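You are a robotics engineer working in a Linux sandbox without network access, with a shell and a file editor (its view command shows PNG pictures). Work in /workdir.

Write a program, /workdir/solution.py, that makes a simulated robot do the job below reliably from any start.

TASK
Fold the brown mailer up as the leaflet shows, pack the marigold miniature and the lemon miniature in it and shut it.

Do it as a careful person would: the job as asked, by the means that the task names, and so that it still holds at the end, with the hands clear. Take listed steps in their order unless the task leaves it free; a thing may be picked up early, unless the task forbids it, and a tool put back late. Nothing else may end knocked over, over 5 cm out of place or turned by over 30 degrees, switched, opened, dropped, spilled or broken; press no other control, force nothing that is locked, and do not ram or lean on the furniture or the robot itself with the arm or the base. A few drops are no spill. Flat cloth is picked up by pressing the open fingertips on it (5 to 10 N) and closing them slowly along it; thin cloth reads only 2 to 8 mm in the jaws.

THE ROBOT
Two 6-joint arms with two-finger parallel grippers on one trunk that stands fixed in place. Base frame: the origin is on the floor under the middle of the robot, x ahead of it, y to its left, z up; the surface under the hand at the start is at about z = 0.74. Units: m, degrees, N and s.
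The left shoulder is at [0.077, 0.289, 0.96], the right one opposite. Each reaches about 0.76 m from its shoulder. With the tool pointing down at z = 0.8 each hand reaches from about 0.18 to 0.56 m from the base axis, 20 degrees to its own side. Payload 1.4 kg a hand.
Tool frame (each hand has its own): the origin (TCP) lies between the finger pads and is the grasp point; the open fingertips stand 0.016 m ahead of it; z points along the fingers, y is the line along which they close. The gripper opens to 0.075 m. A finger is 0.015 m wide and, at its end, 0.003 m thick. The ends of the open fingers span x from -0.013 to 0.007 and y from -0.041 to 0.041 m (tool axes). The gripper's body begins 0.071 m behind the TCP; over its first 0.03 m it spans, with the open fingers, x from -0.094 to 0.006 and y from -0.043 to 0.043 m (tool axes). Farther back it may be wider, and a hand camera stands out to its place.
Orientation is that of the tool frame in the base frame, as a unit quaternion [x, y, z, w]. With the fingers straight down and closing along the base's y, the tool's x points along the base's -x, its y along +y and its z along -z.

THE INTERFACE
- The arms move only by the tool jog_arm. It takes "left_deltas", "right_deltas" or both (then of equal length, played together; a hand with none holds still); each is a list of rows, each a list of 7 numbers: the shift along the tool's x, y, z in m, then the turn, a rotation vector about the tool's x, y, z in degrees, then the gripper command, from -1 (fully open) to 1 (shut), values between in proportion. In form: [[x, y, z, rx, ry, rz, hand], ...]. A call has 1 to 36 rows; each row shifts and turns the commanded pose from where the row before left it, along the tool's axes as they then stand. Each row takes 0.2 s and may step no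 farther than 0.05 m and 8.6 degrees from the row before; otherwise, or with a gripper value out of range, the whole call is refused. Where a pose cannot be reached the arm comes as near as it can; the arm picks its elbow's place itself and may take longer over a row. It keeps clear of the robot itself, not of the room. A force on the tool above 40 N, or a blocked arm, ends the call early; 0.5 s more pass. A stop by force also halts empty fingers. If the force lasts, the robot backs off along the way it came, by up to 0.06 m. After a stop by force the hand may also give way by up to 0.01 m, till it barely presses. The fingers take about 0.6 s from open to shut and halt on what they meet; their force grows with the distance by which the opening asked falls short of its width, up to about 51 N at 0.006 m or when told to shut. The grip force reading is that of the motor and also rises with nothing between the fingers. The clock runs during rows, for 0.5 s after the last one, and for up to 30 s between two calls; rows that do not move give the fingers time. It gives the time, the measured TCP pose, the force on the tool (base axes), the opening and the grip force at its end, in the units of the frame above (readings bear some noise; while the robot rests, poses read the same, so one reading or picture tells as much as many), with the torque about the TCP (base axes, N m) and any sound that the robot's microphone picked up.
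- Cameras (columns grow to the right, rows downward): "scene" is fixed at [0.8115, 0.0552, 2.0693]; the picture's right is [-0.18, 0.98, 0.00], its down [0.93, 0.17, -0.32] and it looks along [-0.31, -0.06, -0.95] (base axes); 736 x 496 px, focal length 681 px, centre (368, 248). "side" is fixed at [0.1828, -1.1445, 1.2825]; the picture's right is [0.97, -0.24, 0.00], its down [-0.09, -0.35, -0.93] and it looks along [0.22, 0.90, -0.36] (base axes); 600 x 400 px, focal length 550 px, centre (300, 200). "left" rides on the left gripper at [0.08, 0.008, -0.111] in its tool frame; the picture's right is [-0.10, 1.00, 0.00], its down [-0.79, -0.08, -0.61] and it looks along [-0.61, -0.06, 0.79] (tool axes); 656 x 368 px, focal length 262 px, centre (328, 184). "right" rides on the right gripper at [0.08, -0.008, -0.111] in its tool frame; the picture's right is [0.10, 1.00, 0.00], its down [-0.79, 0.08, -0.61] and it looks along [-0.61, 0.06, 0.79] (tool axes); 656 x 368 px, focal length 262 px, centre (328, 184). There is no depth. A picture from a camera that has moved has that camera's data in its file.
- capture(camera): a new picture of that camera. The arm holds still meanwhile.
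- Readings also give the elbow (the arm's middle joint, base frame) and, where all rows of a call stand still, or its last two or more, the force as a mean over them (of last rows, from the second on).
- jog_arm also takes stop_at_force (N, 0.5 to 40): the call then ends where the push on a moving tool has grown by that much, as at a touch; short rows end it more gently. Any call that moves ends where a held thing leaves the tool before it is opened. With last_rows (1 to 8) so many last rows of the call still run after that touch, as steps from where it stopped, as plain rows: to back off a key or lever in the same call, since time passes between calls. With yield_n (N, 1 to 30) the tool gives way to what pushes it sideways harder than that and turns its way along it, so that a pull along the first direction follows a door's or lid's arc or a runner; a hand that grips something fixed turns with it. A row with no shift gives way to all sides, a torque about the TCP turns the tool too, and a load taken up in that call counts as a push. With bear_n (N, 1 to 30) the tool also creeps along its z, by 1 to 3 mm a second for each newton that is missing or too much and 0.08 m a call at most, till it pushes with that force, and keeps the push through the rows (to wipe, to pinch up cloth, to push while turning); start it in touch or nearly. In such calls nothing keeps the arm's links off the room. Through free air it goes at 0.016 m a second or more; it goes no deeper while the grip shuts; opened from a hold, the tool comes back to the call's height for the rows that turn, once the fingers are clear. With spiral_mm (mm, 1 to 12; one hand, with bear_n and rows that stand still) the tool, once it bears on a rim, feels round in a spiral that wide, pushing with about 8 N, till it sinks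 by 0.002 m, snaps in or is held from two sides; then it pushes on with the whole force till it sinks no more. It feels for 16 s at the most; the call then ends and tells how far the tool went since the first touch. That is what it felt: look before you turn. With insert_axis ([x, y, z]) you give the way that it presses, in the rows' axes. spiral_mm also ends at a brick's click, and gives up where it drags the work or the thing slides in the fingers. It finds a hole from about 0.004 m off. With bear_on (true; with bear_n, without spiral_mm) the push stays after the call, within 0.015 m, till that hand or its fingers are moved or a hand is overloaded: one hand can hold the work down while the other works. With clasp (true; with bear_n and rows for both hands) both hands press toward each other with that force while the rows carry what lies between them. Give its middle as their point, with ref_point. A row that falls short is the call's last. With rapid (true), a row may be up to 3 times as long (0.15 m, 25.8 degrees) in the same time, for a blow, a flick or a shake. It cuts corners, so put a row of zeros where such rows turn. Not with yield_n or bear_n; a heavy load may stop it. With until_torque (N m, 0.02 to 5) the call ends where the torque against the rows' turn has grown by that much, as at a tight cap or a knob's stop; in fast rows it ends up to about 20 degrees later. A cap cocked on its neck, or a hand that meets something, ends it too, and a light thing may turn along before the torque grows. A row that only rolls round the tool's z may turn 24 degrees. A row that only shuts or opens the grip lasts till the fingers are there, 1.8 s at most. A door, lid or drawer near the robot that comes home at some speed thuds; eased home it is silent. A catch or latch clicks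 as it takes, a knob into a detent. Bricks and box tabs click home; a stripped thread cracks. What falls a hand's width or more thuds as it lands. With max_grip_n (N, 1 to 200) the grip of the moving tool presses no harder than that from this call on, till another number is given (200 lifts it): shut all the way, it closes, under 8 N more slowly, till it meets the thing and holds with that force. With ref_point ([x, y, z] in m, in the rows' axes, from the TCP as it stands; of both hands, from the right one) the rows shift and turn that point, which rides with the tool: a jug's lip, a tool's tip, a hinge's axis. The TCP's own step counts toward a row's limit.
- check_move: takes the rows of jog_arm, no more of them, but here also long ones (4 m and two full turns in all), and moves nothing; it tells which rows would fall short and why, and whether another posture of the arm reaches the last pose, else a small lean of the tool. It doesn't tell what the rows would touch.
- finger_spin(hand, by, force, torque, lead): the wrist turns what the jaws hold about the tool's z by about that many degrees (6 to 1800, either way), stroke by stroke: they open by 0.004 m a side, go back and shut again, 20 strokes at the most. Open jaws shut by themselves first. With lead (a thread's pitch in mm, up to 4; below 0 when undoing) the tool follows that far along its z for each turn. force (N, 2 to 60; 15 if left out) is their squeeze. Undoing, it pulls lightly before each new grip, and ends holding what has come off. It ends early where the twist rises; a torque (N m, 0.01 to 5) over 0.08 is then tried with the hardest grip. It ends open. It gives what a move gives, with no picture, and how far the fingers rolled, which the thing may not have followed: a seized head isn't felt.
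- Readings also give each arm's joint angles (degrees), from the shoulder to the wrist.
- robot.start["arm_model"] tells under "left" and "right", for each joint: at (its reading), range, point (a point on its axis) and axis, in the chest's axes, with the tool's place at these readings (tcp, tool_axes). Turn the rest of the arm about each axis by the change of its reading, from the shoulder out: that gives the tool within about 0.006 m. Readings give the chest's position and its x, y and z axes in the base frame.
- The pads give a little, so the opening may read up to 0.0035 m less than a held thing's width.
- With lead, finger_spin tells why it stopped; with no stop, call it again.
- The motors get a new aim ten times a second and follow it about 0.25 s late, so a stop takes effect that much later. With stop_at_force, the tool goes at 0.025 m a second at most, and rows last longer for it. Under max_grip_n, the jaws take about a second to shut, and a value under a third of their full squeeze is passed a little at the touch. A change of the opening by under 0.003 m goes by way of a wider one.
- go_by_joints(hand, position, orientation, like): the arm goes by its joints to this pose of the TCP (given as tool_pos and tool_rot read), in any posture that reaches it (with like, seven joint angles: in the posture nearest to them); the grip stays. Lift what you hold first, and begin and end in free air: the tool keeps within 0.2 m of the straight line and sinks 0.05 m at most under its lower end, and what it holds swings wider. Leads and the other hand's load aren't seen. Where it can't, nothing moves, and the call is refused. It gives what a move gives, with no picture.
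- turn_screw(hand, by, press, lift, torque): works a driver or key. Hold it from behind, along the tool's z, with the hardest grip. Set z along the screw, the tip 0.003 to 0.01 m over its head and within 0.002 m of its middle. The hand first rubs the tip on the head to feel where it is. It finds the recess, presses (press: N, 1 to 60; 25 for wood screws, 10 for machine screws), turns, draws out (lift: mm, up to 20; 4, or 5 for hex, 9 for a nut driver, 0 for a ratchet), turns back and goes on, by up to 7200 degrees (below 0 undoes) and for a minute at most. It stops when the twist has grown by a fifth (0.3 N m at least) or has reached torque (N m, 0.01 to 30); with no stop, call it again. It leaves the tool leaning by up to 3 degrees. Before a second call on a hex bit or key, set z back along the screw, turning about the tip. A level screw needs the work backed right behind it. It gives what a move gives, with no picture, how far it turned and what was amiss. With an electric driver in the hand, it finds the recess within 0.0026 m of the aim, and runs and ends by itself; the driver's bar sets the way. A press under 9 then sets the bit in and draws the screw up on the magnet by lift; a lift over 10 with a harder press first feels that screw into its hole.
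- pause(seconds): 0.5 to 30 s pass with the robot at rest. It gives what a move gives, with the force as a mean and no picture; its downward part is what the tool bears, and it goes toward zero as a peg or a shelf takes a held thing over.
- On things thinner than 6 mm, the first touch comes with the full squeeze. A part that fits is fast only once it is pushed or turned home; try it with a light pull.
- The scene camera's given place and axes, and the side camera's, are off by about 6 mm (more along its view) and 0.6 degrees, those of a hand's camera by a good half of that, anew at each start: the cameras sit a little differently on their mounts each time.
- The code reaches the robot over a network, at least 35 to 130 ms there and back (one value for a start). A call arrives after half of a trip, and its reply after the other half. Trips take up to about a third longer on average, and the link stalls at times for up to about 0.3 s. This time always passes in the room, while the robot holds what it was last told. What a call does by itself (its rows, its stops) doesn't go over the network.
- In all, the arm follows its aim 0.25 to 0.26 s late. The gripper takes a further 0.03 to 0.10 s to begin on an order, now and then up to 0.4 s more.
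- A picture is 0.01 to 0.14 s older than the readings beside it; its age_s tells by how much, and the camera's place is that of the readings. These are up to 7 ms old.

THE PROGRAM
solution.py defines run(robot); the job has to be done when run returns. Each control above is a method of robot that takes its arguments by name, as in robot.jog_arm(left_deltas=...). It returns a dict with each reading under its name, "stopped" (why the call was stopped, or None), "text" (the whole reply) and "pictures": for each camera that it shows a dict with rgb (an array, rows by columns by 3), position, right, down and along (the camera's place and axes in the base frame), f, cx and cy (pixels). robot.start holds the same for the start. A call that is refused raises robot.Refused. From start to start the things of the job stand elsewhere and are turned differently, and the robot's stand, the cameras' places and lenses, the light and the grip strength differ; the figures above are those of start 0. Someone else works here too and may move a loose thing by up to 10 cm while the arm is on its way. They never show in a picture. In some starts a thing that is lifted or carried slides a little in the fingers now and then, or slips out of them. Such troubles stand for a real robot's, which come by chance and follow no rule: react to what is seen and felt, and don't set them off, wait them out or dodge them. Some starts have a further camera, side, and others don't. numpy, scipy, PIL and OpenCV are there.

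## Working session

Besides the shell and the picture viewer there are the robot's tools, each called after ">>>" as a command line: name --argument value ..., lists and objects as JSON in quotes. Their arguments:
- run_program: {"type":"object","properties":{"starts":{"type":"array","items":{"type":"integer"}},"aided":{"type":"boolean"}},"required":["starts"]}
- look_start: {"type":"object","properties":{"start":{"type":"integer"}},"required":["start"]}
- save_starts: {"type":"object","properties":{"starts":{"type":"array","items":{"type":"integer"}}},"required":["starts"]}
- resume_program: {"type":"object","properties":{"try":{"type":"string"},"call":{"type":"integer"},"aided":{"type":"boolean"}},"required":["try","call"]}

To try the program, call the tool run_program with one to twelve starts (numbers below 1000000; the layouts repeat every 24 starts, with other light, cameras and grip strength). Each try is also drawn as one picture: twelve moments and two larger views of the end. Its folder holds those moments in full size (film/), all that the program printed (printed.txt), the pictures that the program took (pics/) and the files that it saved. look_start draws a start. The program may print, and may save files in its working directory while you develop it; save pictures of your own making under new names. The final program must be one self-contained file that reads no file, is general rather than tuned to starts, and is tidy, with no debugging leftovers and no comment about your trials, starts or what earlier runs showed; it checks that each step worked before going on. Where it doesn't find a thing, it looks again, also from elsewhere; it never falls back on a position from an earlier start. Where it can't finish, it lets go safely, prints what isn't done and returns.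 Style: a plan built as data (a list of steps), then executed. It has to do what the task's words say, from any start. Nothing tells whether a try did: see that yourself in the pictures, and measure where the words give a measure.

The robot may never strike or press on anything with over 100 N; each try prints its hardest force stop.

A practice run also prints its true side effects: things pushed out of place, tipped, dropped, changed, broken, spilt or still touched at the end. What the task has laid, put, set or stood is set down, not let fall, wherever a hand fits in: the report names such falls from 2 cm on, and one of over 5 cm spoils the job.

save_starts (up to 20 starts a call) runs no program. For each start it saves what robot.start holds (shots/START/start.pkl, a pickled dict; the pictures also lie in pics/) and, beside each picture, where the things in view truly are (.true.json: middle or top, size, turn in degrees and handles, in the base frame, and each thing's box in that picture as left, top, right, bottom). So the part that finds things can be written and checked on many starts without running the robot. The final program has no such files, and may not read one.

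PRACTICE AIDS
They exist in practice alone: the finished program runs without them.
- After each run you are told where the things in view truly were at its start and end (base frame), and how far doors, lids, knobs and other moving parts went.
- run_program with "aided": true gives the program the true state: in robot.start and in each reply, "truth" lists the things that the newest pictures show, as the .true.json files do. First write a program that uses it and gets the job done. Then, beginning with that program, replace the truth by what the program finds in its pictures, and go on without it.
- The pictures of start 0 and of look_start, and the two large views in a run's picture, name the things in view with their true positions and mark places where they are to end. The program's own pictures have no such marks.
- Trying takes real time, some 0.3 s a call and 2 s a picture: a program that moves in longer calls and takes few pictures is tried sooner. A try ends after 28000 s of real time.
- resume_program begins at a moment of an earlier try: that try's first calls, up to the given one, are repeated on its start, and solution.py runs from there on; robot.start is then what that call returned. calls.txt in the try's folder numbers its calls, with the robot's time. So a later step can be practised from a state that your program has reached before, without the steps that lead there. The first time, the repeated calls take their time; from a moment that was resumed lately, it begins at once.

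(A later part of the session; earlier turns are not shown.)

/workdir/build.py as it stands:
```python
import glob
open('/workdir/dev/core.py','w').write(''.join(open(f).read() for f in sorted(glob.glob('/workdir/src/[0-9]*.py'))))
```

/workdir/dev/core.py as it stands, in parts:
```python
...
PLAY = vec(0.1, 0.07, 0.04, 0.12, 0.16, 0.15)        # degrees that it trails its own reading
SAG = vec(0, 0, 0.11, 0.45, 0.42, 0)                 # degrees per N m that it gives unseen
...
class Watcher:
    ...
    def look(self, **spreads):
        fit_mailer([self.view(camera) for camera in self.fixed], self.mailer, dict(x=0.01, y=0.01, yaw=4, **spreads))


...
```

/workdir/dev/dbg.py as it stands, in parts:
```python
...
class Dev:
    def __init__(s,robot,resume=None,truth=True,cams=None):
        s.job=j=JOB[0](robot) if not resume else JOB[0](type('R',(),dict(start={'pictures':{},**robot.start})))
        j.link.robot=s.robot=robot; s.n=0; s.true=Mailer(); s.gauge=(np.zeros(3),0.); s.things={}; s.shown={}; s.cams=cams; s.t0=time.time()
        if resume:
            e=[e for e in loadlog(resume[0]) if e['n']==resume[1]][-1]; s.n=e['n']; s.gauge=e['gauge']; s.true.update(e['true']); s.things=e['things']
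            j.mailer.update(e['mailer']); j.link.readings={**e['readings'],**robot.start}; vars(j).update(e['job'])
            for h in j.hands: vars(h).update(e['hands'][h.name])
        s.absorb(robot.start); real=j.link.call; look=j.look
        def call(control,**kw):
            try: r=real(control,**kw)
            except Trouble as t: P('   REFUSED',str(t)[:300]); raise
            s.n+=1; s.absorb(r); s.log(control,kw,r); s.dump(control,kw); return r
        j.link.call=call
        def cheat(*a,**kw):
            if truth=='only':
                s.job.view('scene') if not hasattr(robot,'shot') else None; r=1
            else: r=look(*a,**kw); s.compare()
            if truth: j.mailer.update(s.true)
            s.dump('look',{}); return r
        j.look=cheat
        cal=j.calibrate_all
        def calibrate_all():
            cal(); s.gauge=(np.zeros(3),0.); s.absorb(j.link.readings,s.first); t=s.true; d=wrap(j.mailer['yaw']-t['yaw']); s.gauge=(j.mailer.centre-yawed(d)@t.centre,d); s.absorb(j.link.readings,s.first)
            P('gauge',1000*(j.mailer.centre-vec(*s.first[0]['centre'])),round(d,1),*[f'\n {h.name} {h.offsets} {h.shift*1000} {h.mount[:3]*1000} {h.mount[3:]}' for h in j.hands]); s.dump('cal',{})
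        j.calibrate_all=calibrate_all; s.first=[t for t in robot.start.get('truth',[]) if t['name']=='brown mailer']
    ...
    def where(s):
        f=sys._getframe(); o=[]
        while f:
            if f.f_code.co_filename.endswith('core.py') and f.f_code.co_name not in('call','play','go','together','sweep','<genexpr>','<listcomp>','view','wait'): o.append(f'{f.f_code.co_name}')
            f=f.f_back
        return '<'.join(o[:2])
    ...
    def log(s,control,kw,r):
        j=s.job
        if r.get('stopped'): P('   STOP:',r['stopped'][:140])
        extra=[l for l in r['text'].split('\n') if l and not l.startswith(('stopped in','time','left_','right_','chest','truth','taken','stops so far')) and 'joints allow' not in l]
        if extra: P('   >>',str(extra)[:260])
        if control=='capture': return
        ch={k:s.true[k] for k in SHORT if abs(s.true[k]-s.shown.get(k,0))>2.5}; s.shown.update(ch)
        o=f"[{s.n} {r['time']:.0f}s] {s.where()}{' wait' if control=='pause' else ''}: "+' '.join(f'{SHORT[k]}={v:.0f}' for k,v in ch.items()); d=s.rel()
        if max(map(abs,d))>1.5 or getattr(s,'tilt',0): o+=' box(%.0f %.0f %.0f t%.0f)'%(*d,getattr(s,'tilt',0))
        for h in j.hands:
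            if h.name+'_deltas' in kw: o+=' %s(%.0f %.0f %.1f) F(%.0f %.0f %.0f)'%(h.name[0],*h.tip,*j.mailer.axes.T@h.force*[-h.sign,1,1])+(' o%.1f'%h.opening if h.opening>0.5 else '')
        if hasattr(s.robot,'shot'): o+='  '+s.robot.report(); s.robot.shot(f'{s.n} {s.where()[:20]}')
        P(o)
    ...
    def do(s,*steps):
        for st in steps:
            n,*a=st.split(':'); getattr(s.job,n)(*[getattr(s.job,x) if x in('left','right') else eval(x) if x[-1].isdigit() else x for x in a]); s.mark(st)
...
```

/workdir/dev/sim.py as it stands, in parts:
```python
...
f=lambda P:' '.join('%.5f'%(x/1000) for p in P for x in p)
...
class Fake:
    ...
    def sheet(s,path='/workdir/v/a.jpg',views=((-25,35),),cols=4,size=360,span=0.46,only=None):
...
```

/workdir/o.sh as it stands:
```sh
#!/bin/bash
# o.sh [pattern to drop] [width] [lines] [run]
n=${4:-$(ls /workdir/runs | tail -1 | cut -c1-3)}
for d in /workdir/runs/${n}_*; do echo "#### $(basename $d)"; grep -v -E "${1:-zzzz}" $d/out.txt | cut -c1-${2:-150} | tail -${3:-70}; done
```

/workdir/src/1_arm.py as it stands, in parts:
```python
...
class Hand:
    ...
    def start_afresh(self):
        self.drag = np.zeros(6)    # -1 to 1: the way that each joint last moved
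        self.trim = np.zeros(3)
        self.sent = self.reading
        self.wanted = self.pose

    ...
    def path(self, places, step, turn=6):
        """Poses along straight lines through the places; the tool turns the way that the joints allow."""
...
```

```bash
cd /workdir; sed -i "s/hasattr(robot,'shot')/s.fake/; s/hasattr(s.robot,'shot')/s.fake/; s/j.link.robot=s.robot=robot;/j.link.robot=s.robot=robot; s.fake=type(robot).__name__=='Fake';/" dev/dbg.py
cat > off/t.py <<'EOF'
import sys,os; sys.path.insert(0,'/workdir/dev'); os.chdir('/workdir/off'); os.system('python /workdir/build.py')
from sim import Fake
import dbg,core,numpy as np; dbg.P=print; dbg.Dev.dump=lambda *a:None
core.SAG[:]=0; core.PLAY[:]=0
a=dict(yaw=-90,x=0.41,y=0,seed=None,ang=None,only=None,views=((-25,35),),cols=4,size=330,span=0.46,err=0.3,minis=())
for s in sys.argv[2:]: k,v=s.split('=',1); a[k]=eval(v)
r=Fake(c=(a['x'],a['y']),yaw=a['yaw'],seed=a['seed'],ang=a['ang'],err=a['err'],minis=a['minis']); d=dbg.Dev(r,truth='only'); d.job.look()
for h in d.job.hands: h.gap=0; h.start_afresh()
try: d.do(*sys.argv[1].split(','))
except core.Trouble as e: print('TROUBLE',e,d.where()); import traceback; print([f'{f.name}:{f.lineno}' for f in traceback.extract_tb(e.__traceback__)])
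if a['only']!=0: r.sheet(views=a['views'],only=a['only'],cols=a['cols'],size=a['size'],span=a['span'])
EOF
python off/t.py lay_sideways yaw=-48 x=0.454 only=0 | cut -c1-170 | tail -22;  python off/t.py lift_base,crease_back,stand_up,crease_front yaw=0 x=0.39 "ang={'B':20}" only=0 | cut -c1-190 | grep -v feel | tail -50
```

```text
[10 33s] drag_blank<lay_sideways:  l(114 -26 61.4) F(-1 1 -3) r(42 -78 62.0) F(1 0 -3)  r.f:F=4 l.f:lo=3 | gap55 lim(28, 'r')
[11 34s] drag_blank<lay_sideways:  l(34 78 12.0) F(13 -6 1) r(34 -78 12.0) F(1 0 2)   | gap41 lim(11, 'l', 25, 69, 45, 63, 90, 24)
[12 36s] drag_blank<lay_sideways:  l(34 78 1.6) F(-3 0 10) r(34 -78 1.5) F(1 -0 9)  l.f:B=7 r.f:F=3 | gap65 lim(12, 'l', 25, 69, 45, 62, 90, 24)
[13 44s] drag_blank<lay_sideways:  l(102 -1 1.5) F(-9 7 4) r(40 -78 1.5) F(2 -11 7)  r.f:F=5 l.f:B=8 l.f:base=8 l.f:lo=6 | gap55 lim(13, 'l', 25, 70, 46, 61, 90, 24)
[14 46s] drag_blank<lay_sideways:  l(116 -25 1.5) F(-9 7 4) r(40 -78 1.5) F(2 -10 7)  r.f:F=5 l.f:lo=6 | gap57 lim(41, 'r')
[15 48s] drag_blank<lay_sideways:  l(115 -24 61.3) F(-1 0 -3) r(41 -78 62.0) F(1 0 -3)  r.f:F=5 l.f:lo=4 | gap55 lim(28, 'r')
[16 50s] drag_blank<lay_sideways:  l(34 78 12.0) F(13 -6 1) r(34 -78 12.0) F(1 0 2)   | gap42 lim(11, 'l', 25, 69, 45, 63, 90, 24)
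[17 51s] drag_blank<lay_sideways:  l(34 78 1.6) F(-3 0 10) r(34 -78 1.5) F(1 -0 9)  l.f:B=7 r.f:F=3 | gap65 lim(11, 'l', 25, 69, 45, 63, 90, 24)
[18 59s] drag_blank<lay_sideways:  l(103 -1 1.5) F(-9 7 4) r(39 -78 1.5) F(2 -9 7)  r.f:F=5 l.f:B=8 l.f:base=8 l.f:lo=4 | gap54 lim(13, 'l', 25, 70, 46, 61, 90, 24)
[19 61s] drag_blank<lay_sideways:  l(116 -24 1.5) F(-8 7 4) r(39 -78 1.5) F(2 -9 7)  r.f:F=5 l.f:lo=6 | gap56 lim(41, 'r')
[20 64s] drag_blank<lay_sideways:  l(116 -24 61.4) F(-1 1 -3) r(39 -77 62.0) F(1 0 -3)  r.f:F=4 l.f:lo=3 | gap54 lim(28, 'r')
[21 65s] drag_blank<lay_sideways:  l(34 78 12.0) F(13 -6 1) r(34 -78 12.0) F(1 0 2)   | gap42 lim(11, 'l', 25, 69, 44, 63, 90, 24)
[22 67s] drag_blank<lay_sideways:  l(34 78 1.6) F(-3 0 10) r(34 -78 1.5) F(1 -0 9)  l.f:B=7 r.f:F=3 | gap65 lim(11, 'l', 25, 69, 45, 62, 90, 24)
[23 75s] drag_blank<lay_sideways:  l(103 -0 1.5) F(-9 7 4) r(39 -78 1.5) F(2 -10 7)  r.f:F=5 l.f:B=8 l.f:base=8 l.f:lo=4 | gap54 lim(13, 'l', 25, 70, 46, 61, 90, 24)
[24 77s] drag_blank<lay_sideways:  l(117 -24 1.5) F(-8 7 4) r(39 -78 1.5) F(2 -10 7)  r.f:F=3 l.f:lo=6 | gap56 lim(41, 'r')
[25 79s] drag_blank<lay_sideways:  l(116 -23 61.4) F(-1 1 -3) r(39 -77 62.0) F(1 0 -3)  r.f:F=3 l.f:lo=3 | gap55 lim(28, 'r')
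[26 81s] drag_blank<lay_sideways:  l(33 78 12.0) F(13 -6 1) r(33 -78 12.0) F(1 0 2)   | gap42 lim(11, 'l', 25, 69, 44, 63, 90, 24)
[27 82s] drag_blank<lay_sideways:  l(34 78 1.6) F(-3 0 10) r(34 -78 1.5) F(1 -0 9)  l.f:B=7 r.f:F=3 | gap65 lim(11, 'l', 25, 69, 44, 63, 90, 24)
[28 90s] drag_blank<lay_sideways:  l(103 0 1.5) F(-9 7 4) r(36 -78 1.5) F(1 -10 7)  r.f:F=5 l.f:B=9 l.f:base=8 l.f:lo=4 | gap54 lim(12, 'l', 25, 70, 46, 61, 90, 24)
[29 92s] drag_blank<lay_sideways:  l(117 -23 1.5) F(-8 7 4) r(36 -78 1.5) F(1 -10 7)  r.f:F=5 l.f:lo=6 | gap56 lim(41, 'r')
[30 95s] drag_blank<lay_sideways:  l(117 -22 61.4) F(-1 1 -3) r(37 -77 62.0) F(1 0 -3)  r.f:F=5 l.f:lo=3 | gap53 lim(28, 'r')
== [30] lay_sideways (0.455 -0.004 -46)   real 29s
[1 3s] lift_base: B=17 l(0 93 35.1) F(-0 2 4) r(-25 -121 29.9) F(-5 -5 2)   | gap120 lim(15, 'l', -9, 3, 103, 73, 90, -9)
[6 8s] hold_down<lift_base:  box(0 0 0 t16) l(-0 92 3.2) F(-1 1 18)  l.f:B=8 | gap120 lim(42, 'l')
[13 15s] lift_base:  box(-0 -0 -0 t16) r(-26 -122 1.5) F(-4 -17 5)  r.f:table=6 r.f:F=14 l.f:B=9 | gap120 lim(41, 'r')
[14 20s] lift_base: F=4 B=51 box(0 -0 -0 t52) r(-18 -49 108.7) F(2 -0 -3)  r.f:F=12 l.f:B=10 | gap120 lim(30, 'r')
[15 23s] lift_base wait:  box(0 -0 -0 t52)  r.f:F=1 l.f:B=9 | gap9  lim(999,)
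[16 25s] lift_base: B=19 box(0 -0 -0 t19) r(-25 -140 70.4) F(4 2 0)  r.f:F=2 l.f:B=9 | gap120 lim(31, 'r')
== [16] lift_base (0.390 -0.000 -0) F=2 B=19  real 3s
[17 27s] crease_back: F=1 box(0 -0 -0 t18) r(-10 -115 17.9) F(0 -2 4)  l.f:B=18 | gap120 lim(48, 'r')
[18 28s] crease_back:  box(0 -0 -0 t17) r(-10 -84 15.6) F(-5 -3 4)  l.f:B=17 r.f:F=0 | gap120 lim(49, 'r')
[19 33s] crease_back: B=121 box(0 -0 -0 t121) r(-9 116 107.4) F(-7 -8 -0)  r.f:F=2 l.f:B=19 | gap22 l.slab/r.fing-1 lim(49, 'r')
[20 38s] crease_back wait:  box(0 -0 -0 t121)  r.f:F=1 l.f:B=19 | gap9  lim(999,)
[21 41s] crease_back: B=68 box(0 -0 -0 t68) r(-10 -22 92.7) F(-1 1 4)  r.f:F=1 l.f:B=19 | gap24 l.slab/r.fing1 lim(45, 'r')
[22 43s] ease_off<crease_back:  box(0 -0 -0 t66) l(-1 91 14.2) F(-5 1 -4)  l.f:B=18 | gap120 lim(41, 'l')
[23 44s] crease_back: B=64 box(0 0 -0 t64) l(-1 195 22.8) F(6 -3 2)   | gap120 lim(40, 'l')
[28 49s] hold_down<crease_back:  box(0 -1 -0 t62) l(0 196 2.9) F(-6 1 15)  l.f:L=9 | gap120 lim(49, 'l')
[29 54s] crease_back: B=138 L=8 box(0 -1 -0 t145) r(-9 105 45.7) F(-6 -8 3)  l.f:L=17 r.f:base=3 | gap98 lim(43, 'r')
[30 55s] crease_back: B=147 L=14 box(1 104 -0 t161) r(-9 114 35.2) F(-7 -9 6)  r.f:base=5 l.f:L=17 | gap85 lim(44, 'r')
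[31 60s] crease_back wait:  box(-0 -0 -0 t160)  r.f:base=6 l.f:L=17 | gap9  lim(999,)
[32 63s] crease_back: B=85 L=0 box(-0 -1 -0 t85) r(-9 -2 92.2) F(0 2 -4)  r.f:base=5 l.f:L=18 | gap88 lim(47, 'r')
[33 65s] ease_off<crease_back:  box(-0 -1 -0 t83) l(0 195 13.9) F(-0 -0 -4)  l.f:L=17 | gap120 lim(47, 'l')
== [33] crease_back (0.390 -0.001 -0) B=83  real 10s
[34 67s] stand_up: B=82 box(-0 -1 -0 t82) l(24 130 194.6) F(-2 1 -3) o75.0 r(1 -219 149.4) F(1 2 -3)   | gap120 lim(25, 'r')
[35 69s] stand_up:  box(0 0 0 t81) l(24 27 187.8) F(6 4 -0) o75.0   | gap120 lim(28, 'l')
[36 71s] stand_up:  box(0 -1 0 t81) l(24 35 126.9) F(0 2 3) o75.0   | gap120 lim(32, 'l')
[37 72s] grip<stand_up: F=14 B=91 box(3 -30 1 t91) l(21 31 131.2) F(1 2 11)  l.f:F=35 | gap120 lim(35, 'l')
[38 76s] stand_up: F=91 B=68 box(-4 12 0 t0) l(28 -41 24.7) F(2 2 5)  l.f:F=55 | gap87 lim(25, 'l')
[39 81s] stand_up:  box(22 7 -89 t2) l(31 30 25.1) F(-5 -5 -0) o1.4  l.f:F=43 | gap85 lim(33, 'l')
[40 81s] stand_up:  box(-5 3 -1 t1) l(30 -49 22.6) F(2 -2 3) o1.1  l.f:F=33 | gap113 lim(38, 'l')
[41 83s] grip<stand_up: F=50 box(-5 27 -1 t0) l(30 -50 21.6) F(0 -0 1) o75.0  l.f:F=11 | gap113 lim(38, 'l')
[42 84s] stand_up:  box(-5 27 -1 t0) l(28 -67 75.6) F(-5 6 -1) o75.0   | gap105 lim(32, 'l')
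[43 86s] stand_up:  box(-5 27 -1 t0) l(234 -61 125.7) F(-1 6 -1) r(230 -60 130.2) F(-2 6 0)   | gap120 lim(27, 'r')
== [43] stand_up (0.437 0.005 -91) F=49 B=69  real 14s
[44 88s] hold_flap<crease_front:  l(181 -3 30.7) F(1 -6 3)   | gap120 lim(41, 'l')
[49 93s] hold_down<hold_flap:  l(176 1 4.6) F(1 2 19)  l.f:li=20 | gap120 lim(56, 'l')
[50 96s] crease_front:  r(20 -112 24.2) F(1 1 4)  l.f:li=20 | gap120 lim(41, 'r')
[51 100s] crease_front: F=130 box(-0 4 1 t0) r(20 -30 28.3) F(4 -10 5)  l.f:li=20 r.f:F=6 | gap93 lim(59, 'r')
[52 101s] crease_front: F=147 box(-0 4 1 t0) r(20 -23 20.5) F(4 -11 10)  r.f:F=10 l.f:li=20 | gap88 lim(57, 'r')
[53 106s] crease_front wait: B=64 box(-0 5 1 t0)  r.f:F=9 l.f:li=21 | gap9  lim(999,)
[54 109s] crease_front: F=86 box(-0 5 1 t0) r(19 -92 75.8) F(-0 2 -3)  r.f:F=8 l.f:li=21 | gap88 lim(51, 'r')
[55 113s] crease_front:  box(-0 5 1 t0) r(200 -20 89.8) F(-1 -6 2)  l.f:li=21 | gap120 lim(51, 'r')
[56 115s] ease_off<leave_flap:  box(-0 5 1 t0) l(175 1 15.4) F(1 0 -4)  l.f:li=21 | gap120 lim(54, 'l')
[57 116s] leave_flap<crease_front: B=61 box(-0 5 1 t0) l(199 -19 100.1) F(-2 1 -3)   | gap120 lim(43, 'l')
== [57] crease_front (0.442 0.005 -89) F=86 B=61 L=2 lw=2 rfe=-2 rbe=-2 rt=2  real 18s
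```

>>> run_program --starts '[4]' --aided true

```text
start 4: the program ran to its end; ended at 245 s after 133 calls; force stops 0; side effects: none; picture: runs/054_start4/film.png
truly, at the start (base frame, m): brown mailer middle [0.454, 0.009, 0.741], turned -48.0 degrees; marigold miniature middle [0.494, 0.405, 0.748], turned 73.0 degrees; brown mailer inside top [0.457, 0.012, 0.742], turned -48.0 degrees; lemon miniature middle [0.462, -0.319, 0.748], turned -31.0 degrees; brown mailer front wall middle [0.394, -0.045, 0.741], turned to 0.0 degrees (shut 90.0, open 0.0); brown mailer left front ear middle [0.32, 0.038, 0.741], turned to -0.0 degrees (shut 90.0, open 0.0); brown mailer right front ear middle [0.47, -0.127, 0.741], turned to -0.0 degrees (shut 90.0, open 0.0); brown mailer left inner wall middle [0.335, 0.139, 0.741], turned to 0.0 degrees (shut 90.0, open 0.0); brown mailer left wall top middle [0.354, 0.118, 0.741], turned to 0.0 degrees (shut 90.0, open 0.0); brown mailer left outer wall middle [0.374, 0.096, 0.741], turned to -0.0 degrees (shut 90.0, open 0.0); brown mailer left back ear middle [0.437, 0.145, 0.741], turned to 0.0 degrees (shut 90.0, open 0.0); brown mailer right outer wall middle [0.533, -0.078, 0.741], turned to -0.0 degrees (shut 90.0, open 0.0); brown mailer right wall top middle [0.553, -0.1, 0.741], turned to 0.0 degrees (shut 90.0, open 0.0); brown mailer right inner wall middle [0.572, -0.121, 0.741], turned to 0.0 degrees (shut 90.0, open 0.0); brown mailer back wall middle [0.513, 0.063, 0.741], turned to -0.0 degrees (shut 90.0, open 0.0); brown mailer left lid wing middle [0.504, 0.193, 0.741], turned to 0.0 degrees (shut 90.0, open 0.0)
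truly, at the end (base frame, m): brown mailer middle [0.45, 0.003, 0.741], turned -82.0 degrees; marigold miniature middle [0.494, 0.405, 0.748], turned 73.0 degrees; brown mailer inside top [0.454, 0.003, 0.742], turned -82.0 degrees; lemon miniature middle [0.462, -0.319, 0.748], turned -31.0 degrees; brown mailer left inner wall middle [0.426, 0.177, 0.741], turned to 0.5 degrees (shut 90.0, open 0.0); brown mailer right front ear middle [0.4, -0.117, 0.763], turned to 0.1 degrees (shut 90.0, open 0.0); brown mailer right inner wall middle [0.474, -0.172, 0.741], turned to -0.0 degrees (shut 90.0, open 0.0); brown mailer left wall top middle [0.43, 0.149, 0.741], turned to -0.5 degrees (shut 90.0, open 0.0); brown mailer right wall top middle [0.47, -0.143, 0.741], turned to -0.0 degrees (shut 90.0, open 0.0); brown mailer left front ear middle [0.369, 0.104, 0.763], turned to 0.1 degrees (shut 90.0, open 0.0); brown mailer left lid wing middle [0.518, 0.116, 0.845], turned to 0.3 degrees (shut 90.0, open 0.0); brown mailer left outer wall middle [0.434, 0.12, 0.741], turned to -0.0 degrees (shut 90.0, open 0.0); brown mailer right outer wall middle [0.466, -0.114, 0.741], turned to 0.2 degrees (shut 90.0, open 0.0); brown mailer left back ear middle [0.496, 0.122, 0.765], turned to 0.6 degrees (shut 90.0, open 0.0); brown mailer right back ear middle [0.526, -0.099, 0.765], turned to 0.6 degrees (shut 90.0, open 0.0); brown mailer right lid wing middle [0.546, -0.087, 0.845], turned to 0.2 degrees (shut 90.0, open 0.0)
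truly, parts that move: brown mailer front wall turns from 90 (shut) to 0 (open) degrees: 0 at the start, -0.4 to 111.7 on the way, 59.7 at the end; brown mailer left front ear turns from 90 (shut) to 0 (open) degrees: -0 at the start, -0 to 0.1 on the way, 0.1 at the end; brown mailer right front ear turns from 90 (shut) to 0 (open) degrees: -0 at the start, -0 to 0.1 on the way, 0.1 at the end; brown mailer left inner wall turns from 90 (shut) to 0 (open) degrees: 0 at the start, 0 to 0.6 on the way, 0.5 at the end; brown mailer left wall top turns from 90 (shut) to 0 (open) degrees: 0 at the start, -0.5 to 0 on the way, -0.5 at the end; brown mailer left outer wall turns from 90 (shut) to 0 (open) degrees: -0 at the start, -0.1 to 0.9 on the way, -0 at the end; brown mailer left back ear turns from 90 (shut) to 0 (open) degrees: 0 at the start, -3.6 to 0.7 on the way, 0.6 at the end; brown mailer right outer wall turns from 90 (shut) to 0 (open) degrees: -0 at the start, -0.6 to 0.9 on the way, 0.2 at the end
```

```bash
cd /workdir; ./o.sh 'survey' 150 110
```

```text
#### 054_start4
[1 3s] rest<calibrate_all:  box(454 9 -48 t0) l(-301 402 215.6) F(4 -1 -1) r(298 -402 215.4) F(-5 2 -2)
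gauge [ 9.2  3.4 -1. ] 0.2 
 left [ 0.7 -0.   0.1  4.8  1.9 -2.8] [32.7  1.6 -4.7] [ 1.4 -1.  -0.3] [-0.1  0.1  0.1] 
 right [-0.3  0.1 -0.  -2.2  0.9  1.1] [2.3 6.8 2.6] [ 0.4  0.4 -2.2] [-0.1 -0.  -0. ]
== [41] calibrate_all (0.463 0.012 -48)   real 105s
   look err -0.0 -0.0 -0.0 
[44 81s] drag_blank<lay_sideways:  l(39 78 14.9) F(1 -0 3) r(35 -81 12.7) F(-0 -0 2)
[45 82s] drag_blank<lay_sideways:  l(31 79 -1.1) F(9 -3 10) r(35 -75 1.0) F(-2 -7 11)
[46 90s] drag_blank<lay_sideways:  box(-30 -59 25 t0) l(95 -10 -0.3) F(-5 7 9) r(37 -104 1.3) F(1 1 3)
[47 93s] drag_blank<lay_sideways:  box(-36 -76 35 t0) l(107 -39 -0.0) F(-4 8 11) r(37 -103 1.4) F(2 1 4)
[48 96s] drag_blank<lay_sideways:  box(-36 -76 35 t0) l(104 -35 55.6) F(-2 -1 -4) r(36 -102 59.1) F(1 0 -3)
   look err -13.0 -89.3 36.3 
[51 97s] drag_blank<lay_sideways:  l(5 86 9.0) F(0 -0 4) r(9 -84 12.2) F(-0 0 3)
[52 99s] drag_blank<lay_sideways:  l(9 84 0.4) F(-2 1 9) r(12 -83 1.0) F(-3 -3 14)
[53 102s] drag_blank<lay_sideways:  box(2 1 7 t0) l(24 81 0.4) F(-4 2 4) r(31 -77 0.6) F(-11 -6 9)
[54 105s] drag_blank<lay_sideways:  box(2 1 7 t0) l(26 79 59.4) F(-3 -0 -4) r(31 -73 58.1) F(1 1 -4)
   look err -0.9 -0.4 0.4 
[57 107s] drag_blank<lay_sideways:  l(7 84 13.1) F(0 -1 2) r(3 -81 11.9) F(-0 -0 2)
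[58 108s] drag_blank<lay_sideways:  l(3 83 0.0) F(-0 -1 10) r(5 -84 1.0) F(1 3 11)
[59 111s] drag_blank<lay_sideways:  box(2 0 2 t0) l(9 83 0.2) F(-6 -1 4) r(16 -83 1.0) F(-10 -2 8)
[60 114s] drag_blank<lay_sideways:  box(2 0 2 t0) l(8 82 57.6) F(-2 -2 -4) r(17 -82 58.5) F(1 1 -3)
   look err -0.9 -0.1 0.2 
== [62] lay_sideways (0.387 -0.011 -4)   real 192s
[63 117s] lift_base:  l(3 90 34.4) F(0 0 3) r(-20 -121 26.8) F(-1 -2 1)
[64 118s] feel<hold_down:  l(1 90 12.2) F(5 0 3)
[65 119s] feel<hold_down:  l(-5 91 8.0) F(5 -1 3)
[66 120s] feel<hold_down:  l(-3 92 5.2) F(3 -0 3)
[67 121s] feel<hold_down:  l(-3 92 3.5) F(2 -0 4)
[68 122s] feel<hold_down:  l(-3 91 1.4) F(3 -0 4)
[69 122s] feel<hold_down:  l(-3 91 0.4) F(4 -0 6)
[70 124s] hold_down<lift_base:  l(-3 92 -2.8) F(-4 2 14)
   look err -0.7 -0.1 0.2 
[73 126s] feel<lift_base:  r(-22 -122 9.2) F(-0 -0 3)
[74 126s] feel<lift_base:  r(-25 -121 6.3) F(2 -0 2)
[75 127s] feel<lift_base:  r(-25 -121 3.3) F(-3 -4 2)
[76 128s] feel<lift_base:  r(-24 -120 1.6) F(-2 -1 3)
[77 129s] feel<lift_base:  r(-24 -121 0.4) F(-3 -3 3)
[78 130s] feel<lift_base:  r(-24 -121 0.2) F(-1 -2 4)
[79 132s] lift_base:  r(-24 -105 0.1) F(-2 -8 3)
[80 137s] lift_base: F=8 B=41 box(0 -0 -0 t41) r(-22 -62 109.1) F(1 -5 -1)
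[81 140s] lift_base wait:  box(0 -0 -0 t41)
[82 143s] lift_base: F=1 B=14 box(-0 -1 -0 t14) r(-26 -141 71.4) F(3 2 -1)
== [82] lift_base (0.387 -0.011 -4) B=14  real 252s
[83 145s] crease_back:  box(-0 -1 -0 t14) r(-11 -115 17.0) F(0 -0 2)
[84 146s] crease_back:  box(-0 -0 -0 t12) r(-10 -92 12.0) F(-2 -8 4)
[85 152s] crease_back: B=121 box(0 0 -0 t121) r(-9 123 112.3) F(-6 -7 1)
[86 157s] crease_back wait:  box(0 -1 -0 t122)
[87 160s] crease_back: B=72 box(0 -1 -0 t73) r(-9 -23 93.5) F(-1 1 3)
[88 162s] ease_off<crease_back: B=66 box(-0 -1 -0 t66) l(-3 91 9.2) F(-0 -0 -3)
[89 164s] crease_back:  box(-0 -1 -0 t66) l(-4 196 22.9) F(5 -2 2)
[90 165s] feel<hold_down:  box(-0 -1 -0 t66) l(-2 197 12.8) F(5 -2 2)
[91 166s] feel<hold_down:  box(-0 -1 -0 t66) l(-1 195 7.7) F(1 0 3)
[92 166s] feel<hold_down:  box(-0 -1 -0 t66) l(-1 195 4.6) F(2 0 4)
[93 167s] feel<hold_down:  box(-0 -1 -0 t66) l(-1 195 2.7) F(4 0 3)
[94 168s] feel<hold_down:  box(-0 -1 -0 t66) l(-1 195 1.1) F(1 1 3)
[95 169s] feel<hold_down:  box(-0 -1 -0 t66) l(-1 195 0.1) F(3 -0 5)
[96 170s] feel<hold_down:  box(-0 -1 -0 t66) l(-1 195 -0.2) F(3 -0 8)
[97 171s] hold_down<crease_back:  box(-0 -1 -0 t66) l(-1 196 -2.7) F(2 1 16)
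[98 177s] crease_back: B=138 L=5 box(0 0 -0 t143) r(-8 110 48.7) F(-6 -7 3)
[99 178s] crease_back: B=142 L=21 lbe=-3 rbe=-3 box(-0 107 -0 t163) r(-7 124 41.8) F(-5 -5 8)
[100 184s] crease_back wait:  box(-1 108 -0 t164)
[101 187s] crease_back: B=84 L=6 lbe=-1 box(0 -0 -0 t91) r(-7 -1 92.9) F(-1 1 -4)
[102 189s] ease_off<crease_back:  box(1 0 -0 t82) l(-0 194 9.8) F(-1 -0 -4)
== [102] crease_back (0.388 -0.011 -4) B=82 L=6 rbe=-4  real 344s
[103 191s] stand_up:  box(1 -1 -0 t82) l(24 128 193.7) F(-2 -1 -3) o75.0 r(3 -217 151.1) F(-2 0 -2)
   look err -0.9 -1.2 0.2 B=82-82 L=6-6 rbe=-4+4 tilt=82-82
[106 193s] stand_up:  box(0 0 0 t82) l(26 25 188.2) F(7 3 -1) o75.0
[107 195s] stand_up:  box(0 0 0 t82) l(22 37 127.1) F(5 4 -0) o75.0
[108 197s] grip<stand_up: F=18 box(1 -14 1 t86) l(20 35 127.3) F(3 3 2) o1.1
[109 201s] stand_up: F=92 B=70 rbe=1 box(-5 5 0 t1) l(26 -51 23.7) F(-0 1 4) o1.1
[110 206s] stand_up:  box(21 16 -84 t0) l(32 32 22.3) F(-5 -5 0) o1.1
[111 206s] stand_up:  box(-3 1 1 t0) l(22 -51 21.7) F(4 -4 5) o1.1
[112 208s] grip<stand_up: F=51 box(-4 22 0 t0) l(24 -52 20.5) F(3 -4 3) o75.0
[113 209s] stand_up:  box(-4 22 0 t0) l(26 -67 78.3) F(-5 4 -0) o75.0
[114 212s] stand_up: L=4 box(-4 22 0 t0) l(233 -63 128.9) F(0 5 0) r(228 -57 131.7) F(-1 5 -0)
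   look err 0.2 -3.1 -0.0 F=52-7 B=72+13 L=4-4
== [116] stand_up (0.432 0.004 -90) F=52 B=72 L=4  real 395s
[117 214s] hold_flap<crease_front:  l(181 -5 32.6) F(1 -6 2)
[118 216s] feel<hold_down:  l(179 -3 11.5) F(0 -0 3)
[119 216s] feel<hold_down:  l(175 1 7.8) F(1 -5 3)
[120 217s] feel<hold_down:  l(174 2 5.5) F(1 -0 4)
[121 218s] feel<hold_down:  l(174 1 3.5) F(1 -6 3)
[122 219s] feel<hold_down:  l(174 1 2.4) F(2 -4 5)
[123 220s] hold_down<hold_flap:  l(175 -0 0.0) F(1 3 18)
   look err 0.0 -5.8 0.1 
[126 224s] crease_front:  r(20 -112 24.7) F(1 -0 3)
[127 228s] crease_front: F=112 L=6 box(-1 19 6 t0) r(18 -22 28.8) F(5 -8 3)
[128 229s] crease_front:  box(-2 27 8 t0) r(19 -19 18.0) F(4 -9 3)
[129 235s] crease_front wait: F=109 box(-2 27 8 t0)
[130 238s] crease_front: F=60 box(-2 27 8 t0) r(18 -90 74.4) F(-0 1 -3)
[131 242s] crease_front:  box(-2 27 8 t0) r(199 -18 90.2) F(-1 -6 1)
[132 244s] ease_off<leave_flap:  box(-2 27 8 t0) l(172 1 12.5) F(0 2 -3)
[133 245s] leave_flap<crease_front:  box(-2 27 8 t0) l(198 -16 100.2) F(-1 0 -4)
== [133] crease_front (0.459 0.006 -82) F=60 B=72 L=4  real 449s
```

```bash
cd /workdir; ls runs | tail -3; cat solution.py; ls src
```

```text
052_start4
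053_start4
054_start4
import sys; sys.path.insert(0,'/workdir/dev')
from dbg import *
@guard
def run(robot):
    d=Dev(robot)
    d.do('calibrate_all','lay_sideways','lift_base'); d.need(B=10); d.do('crease_back'); d.need(B=70); d.do('stand_up','crease_front')
1_arm.py
2_mailer.py
3_see.py
4_watch.py
5_fold.py
```

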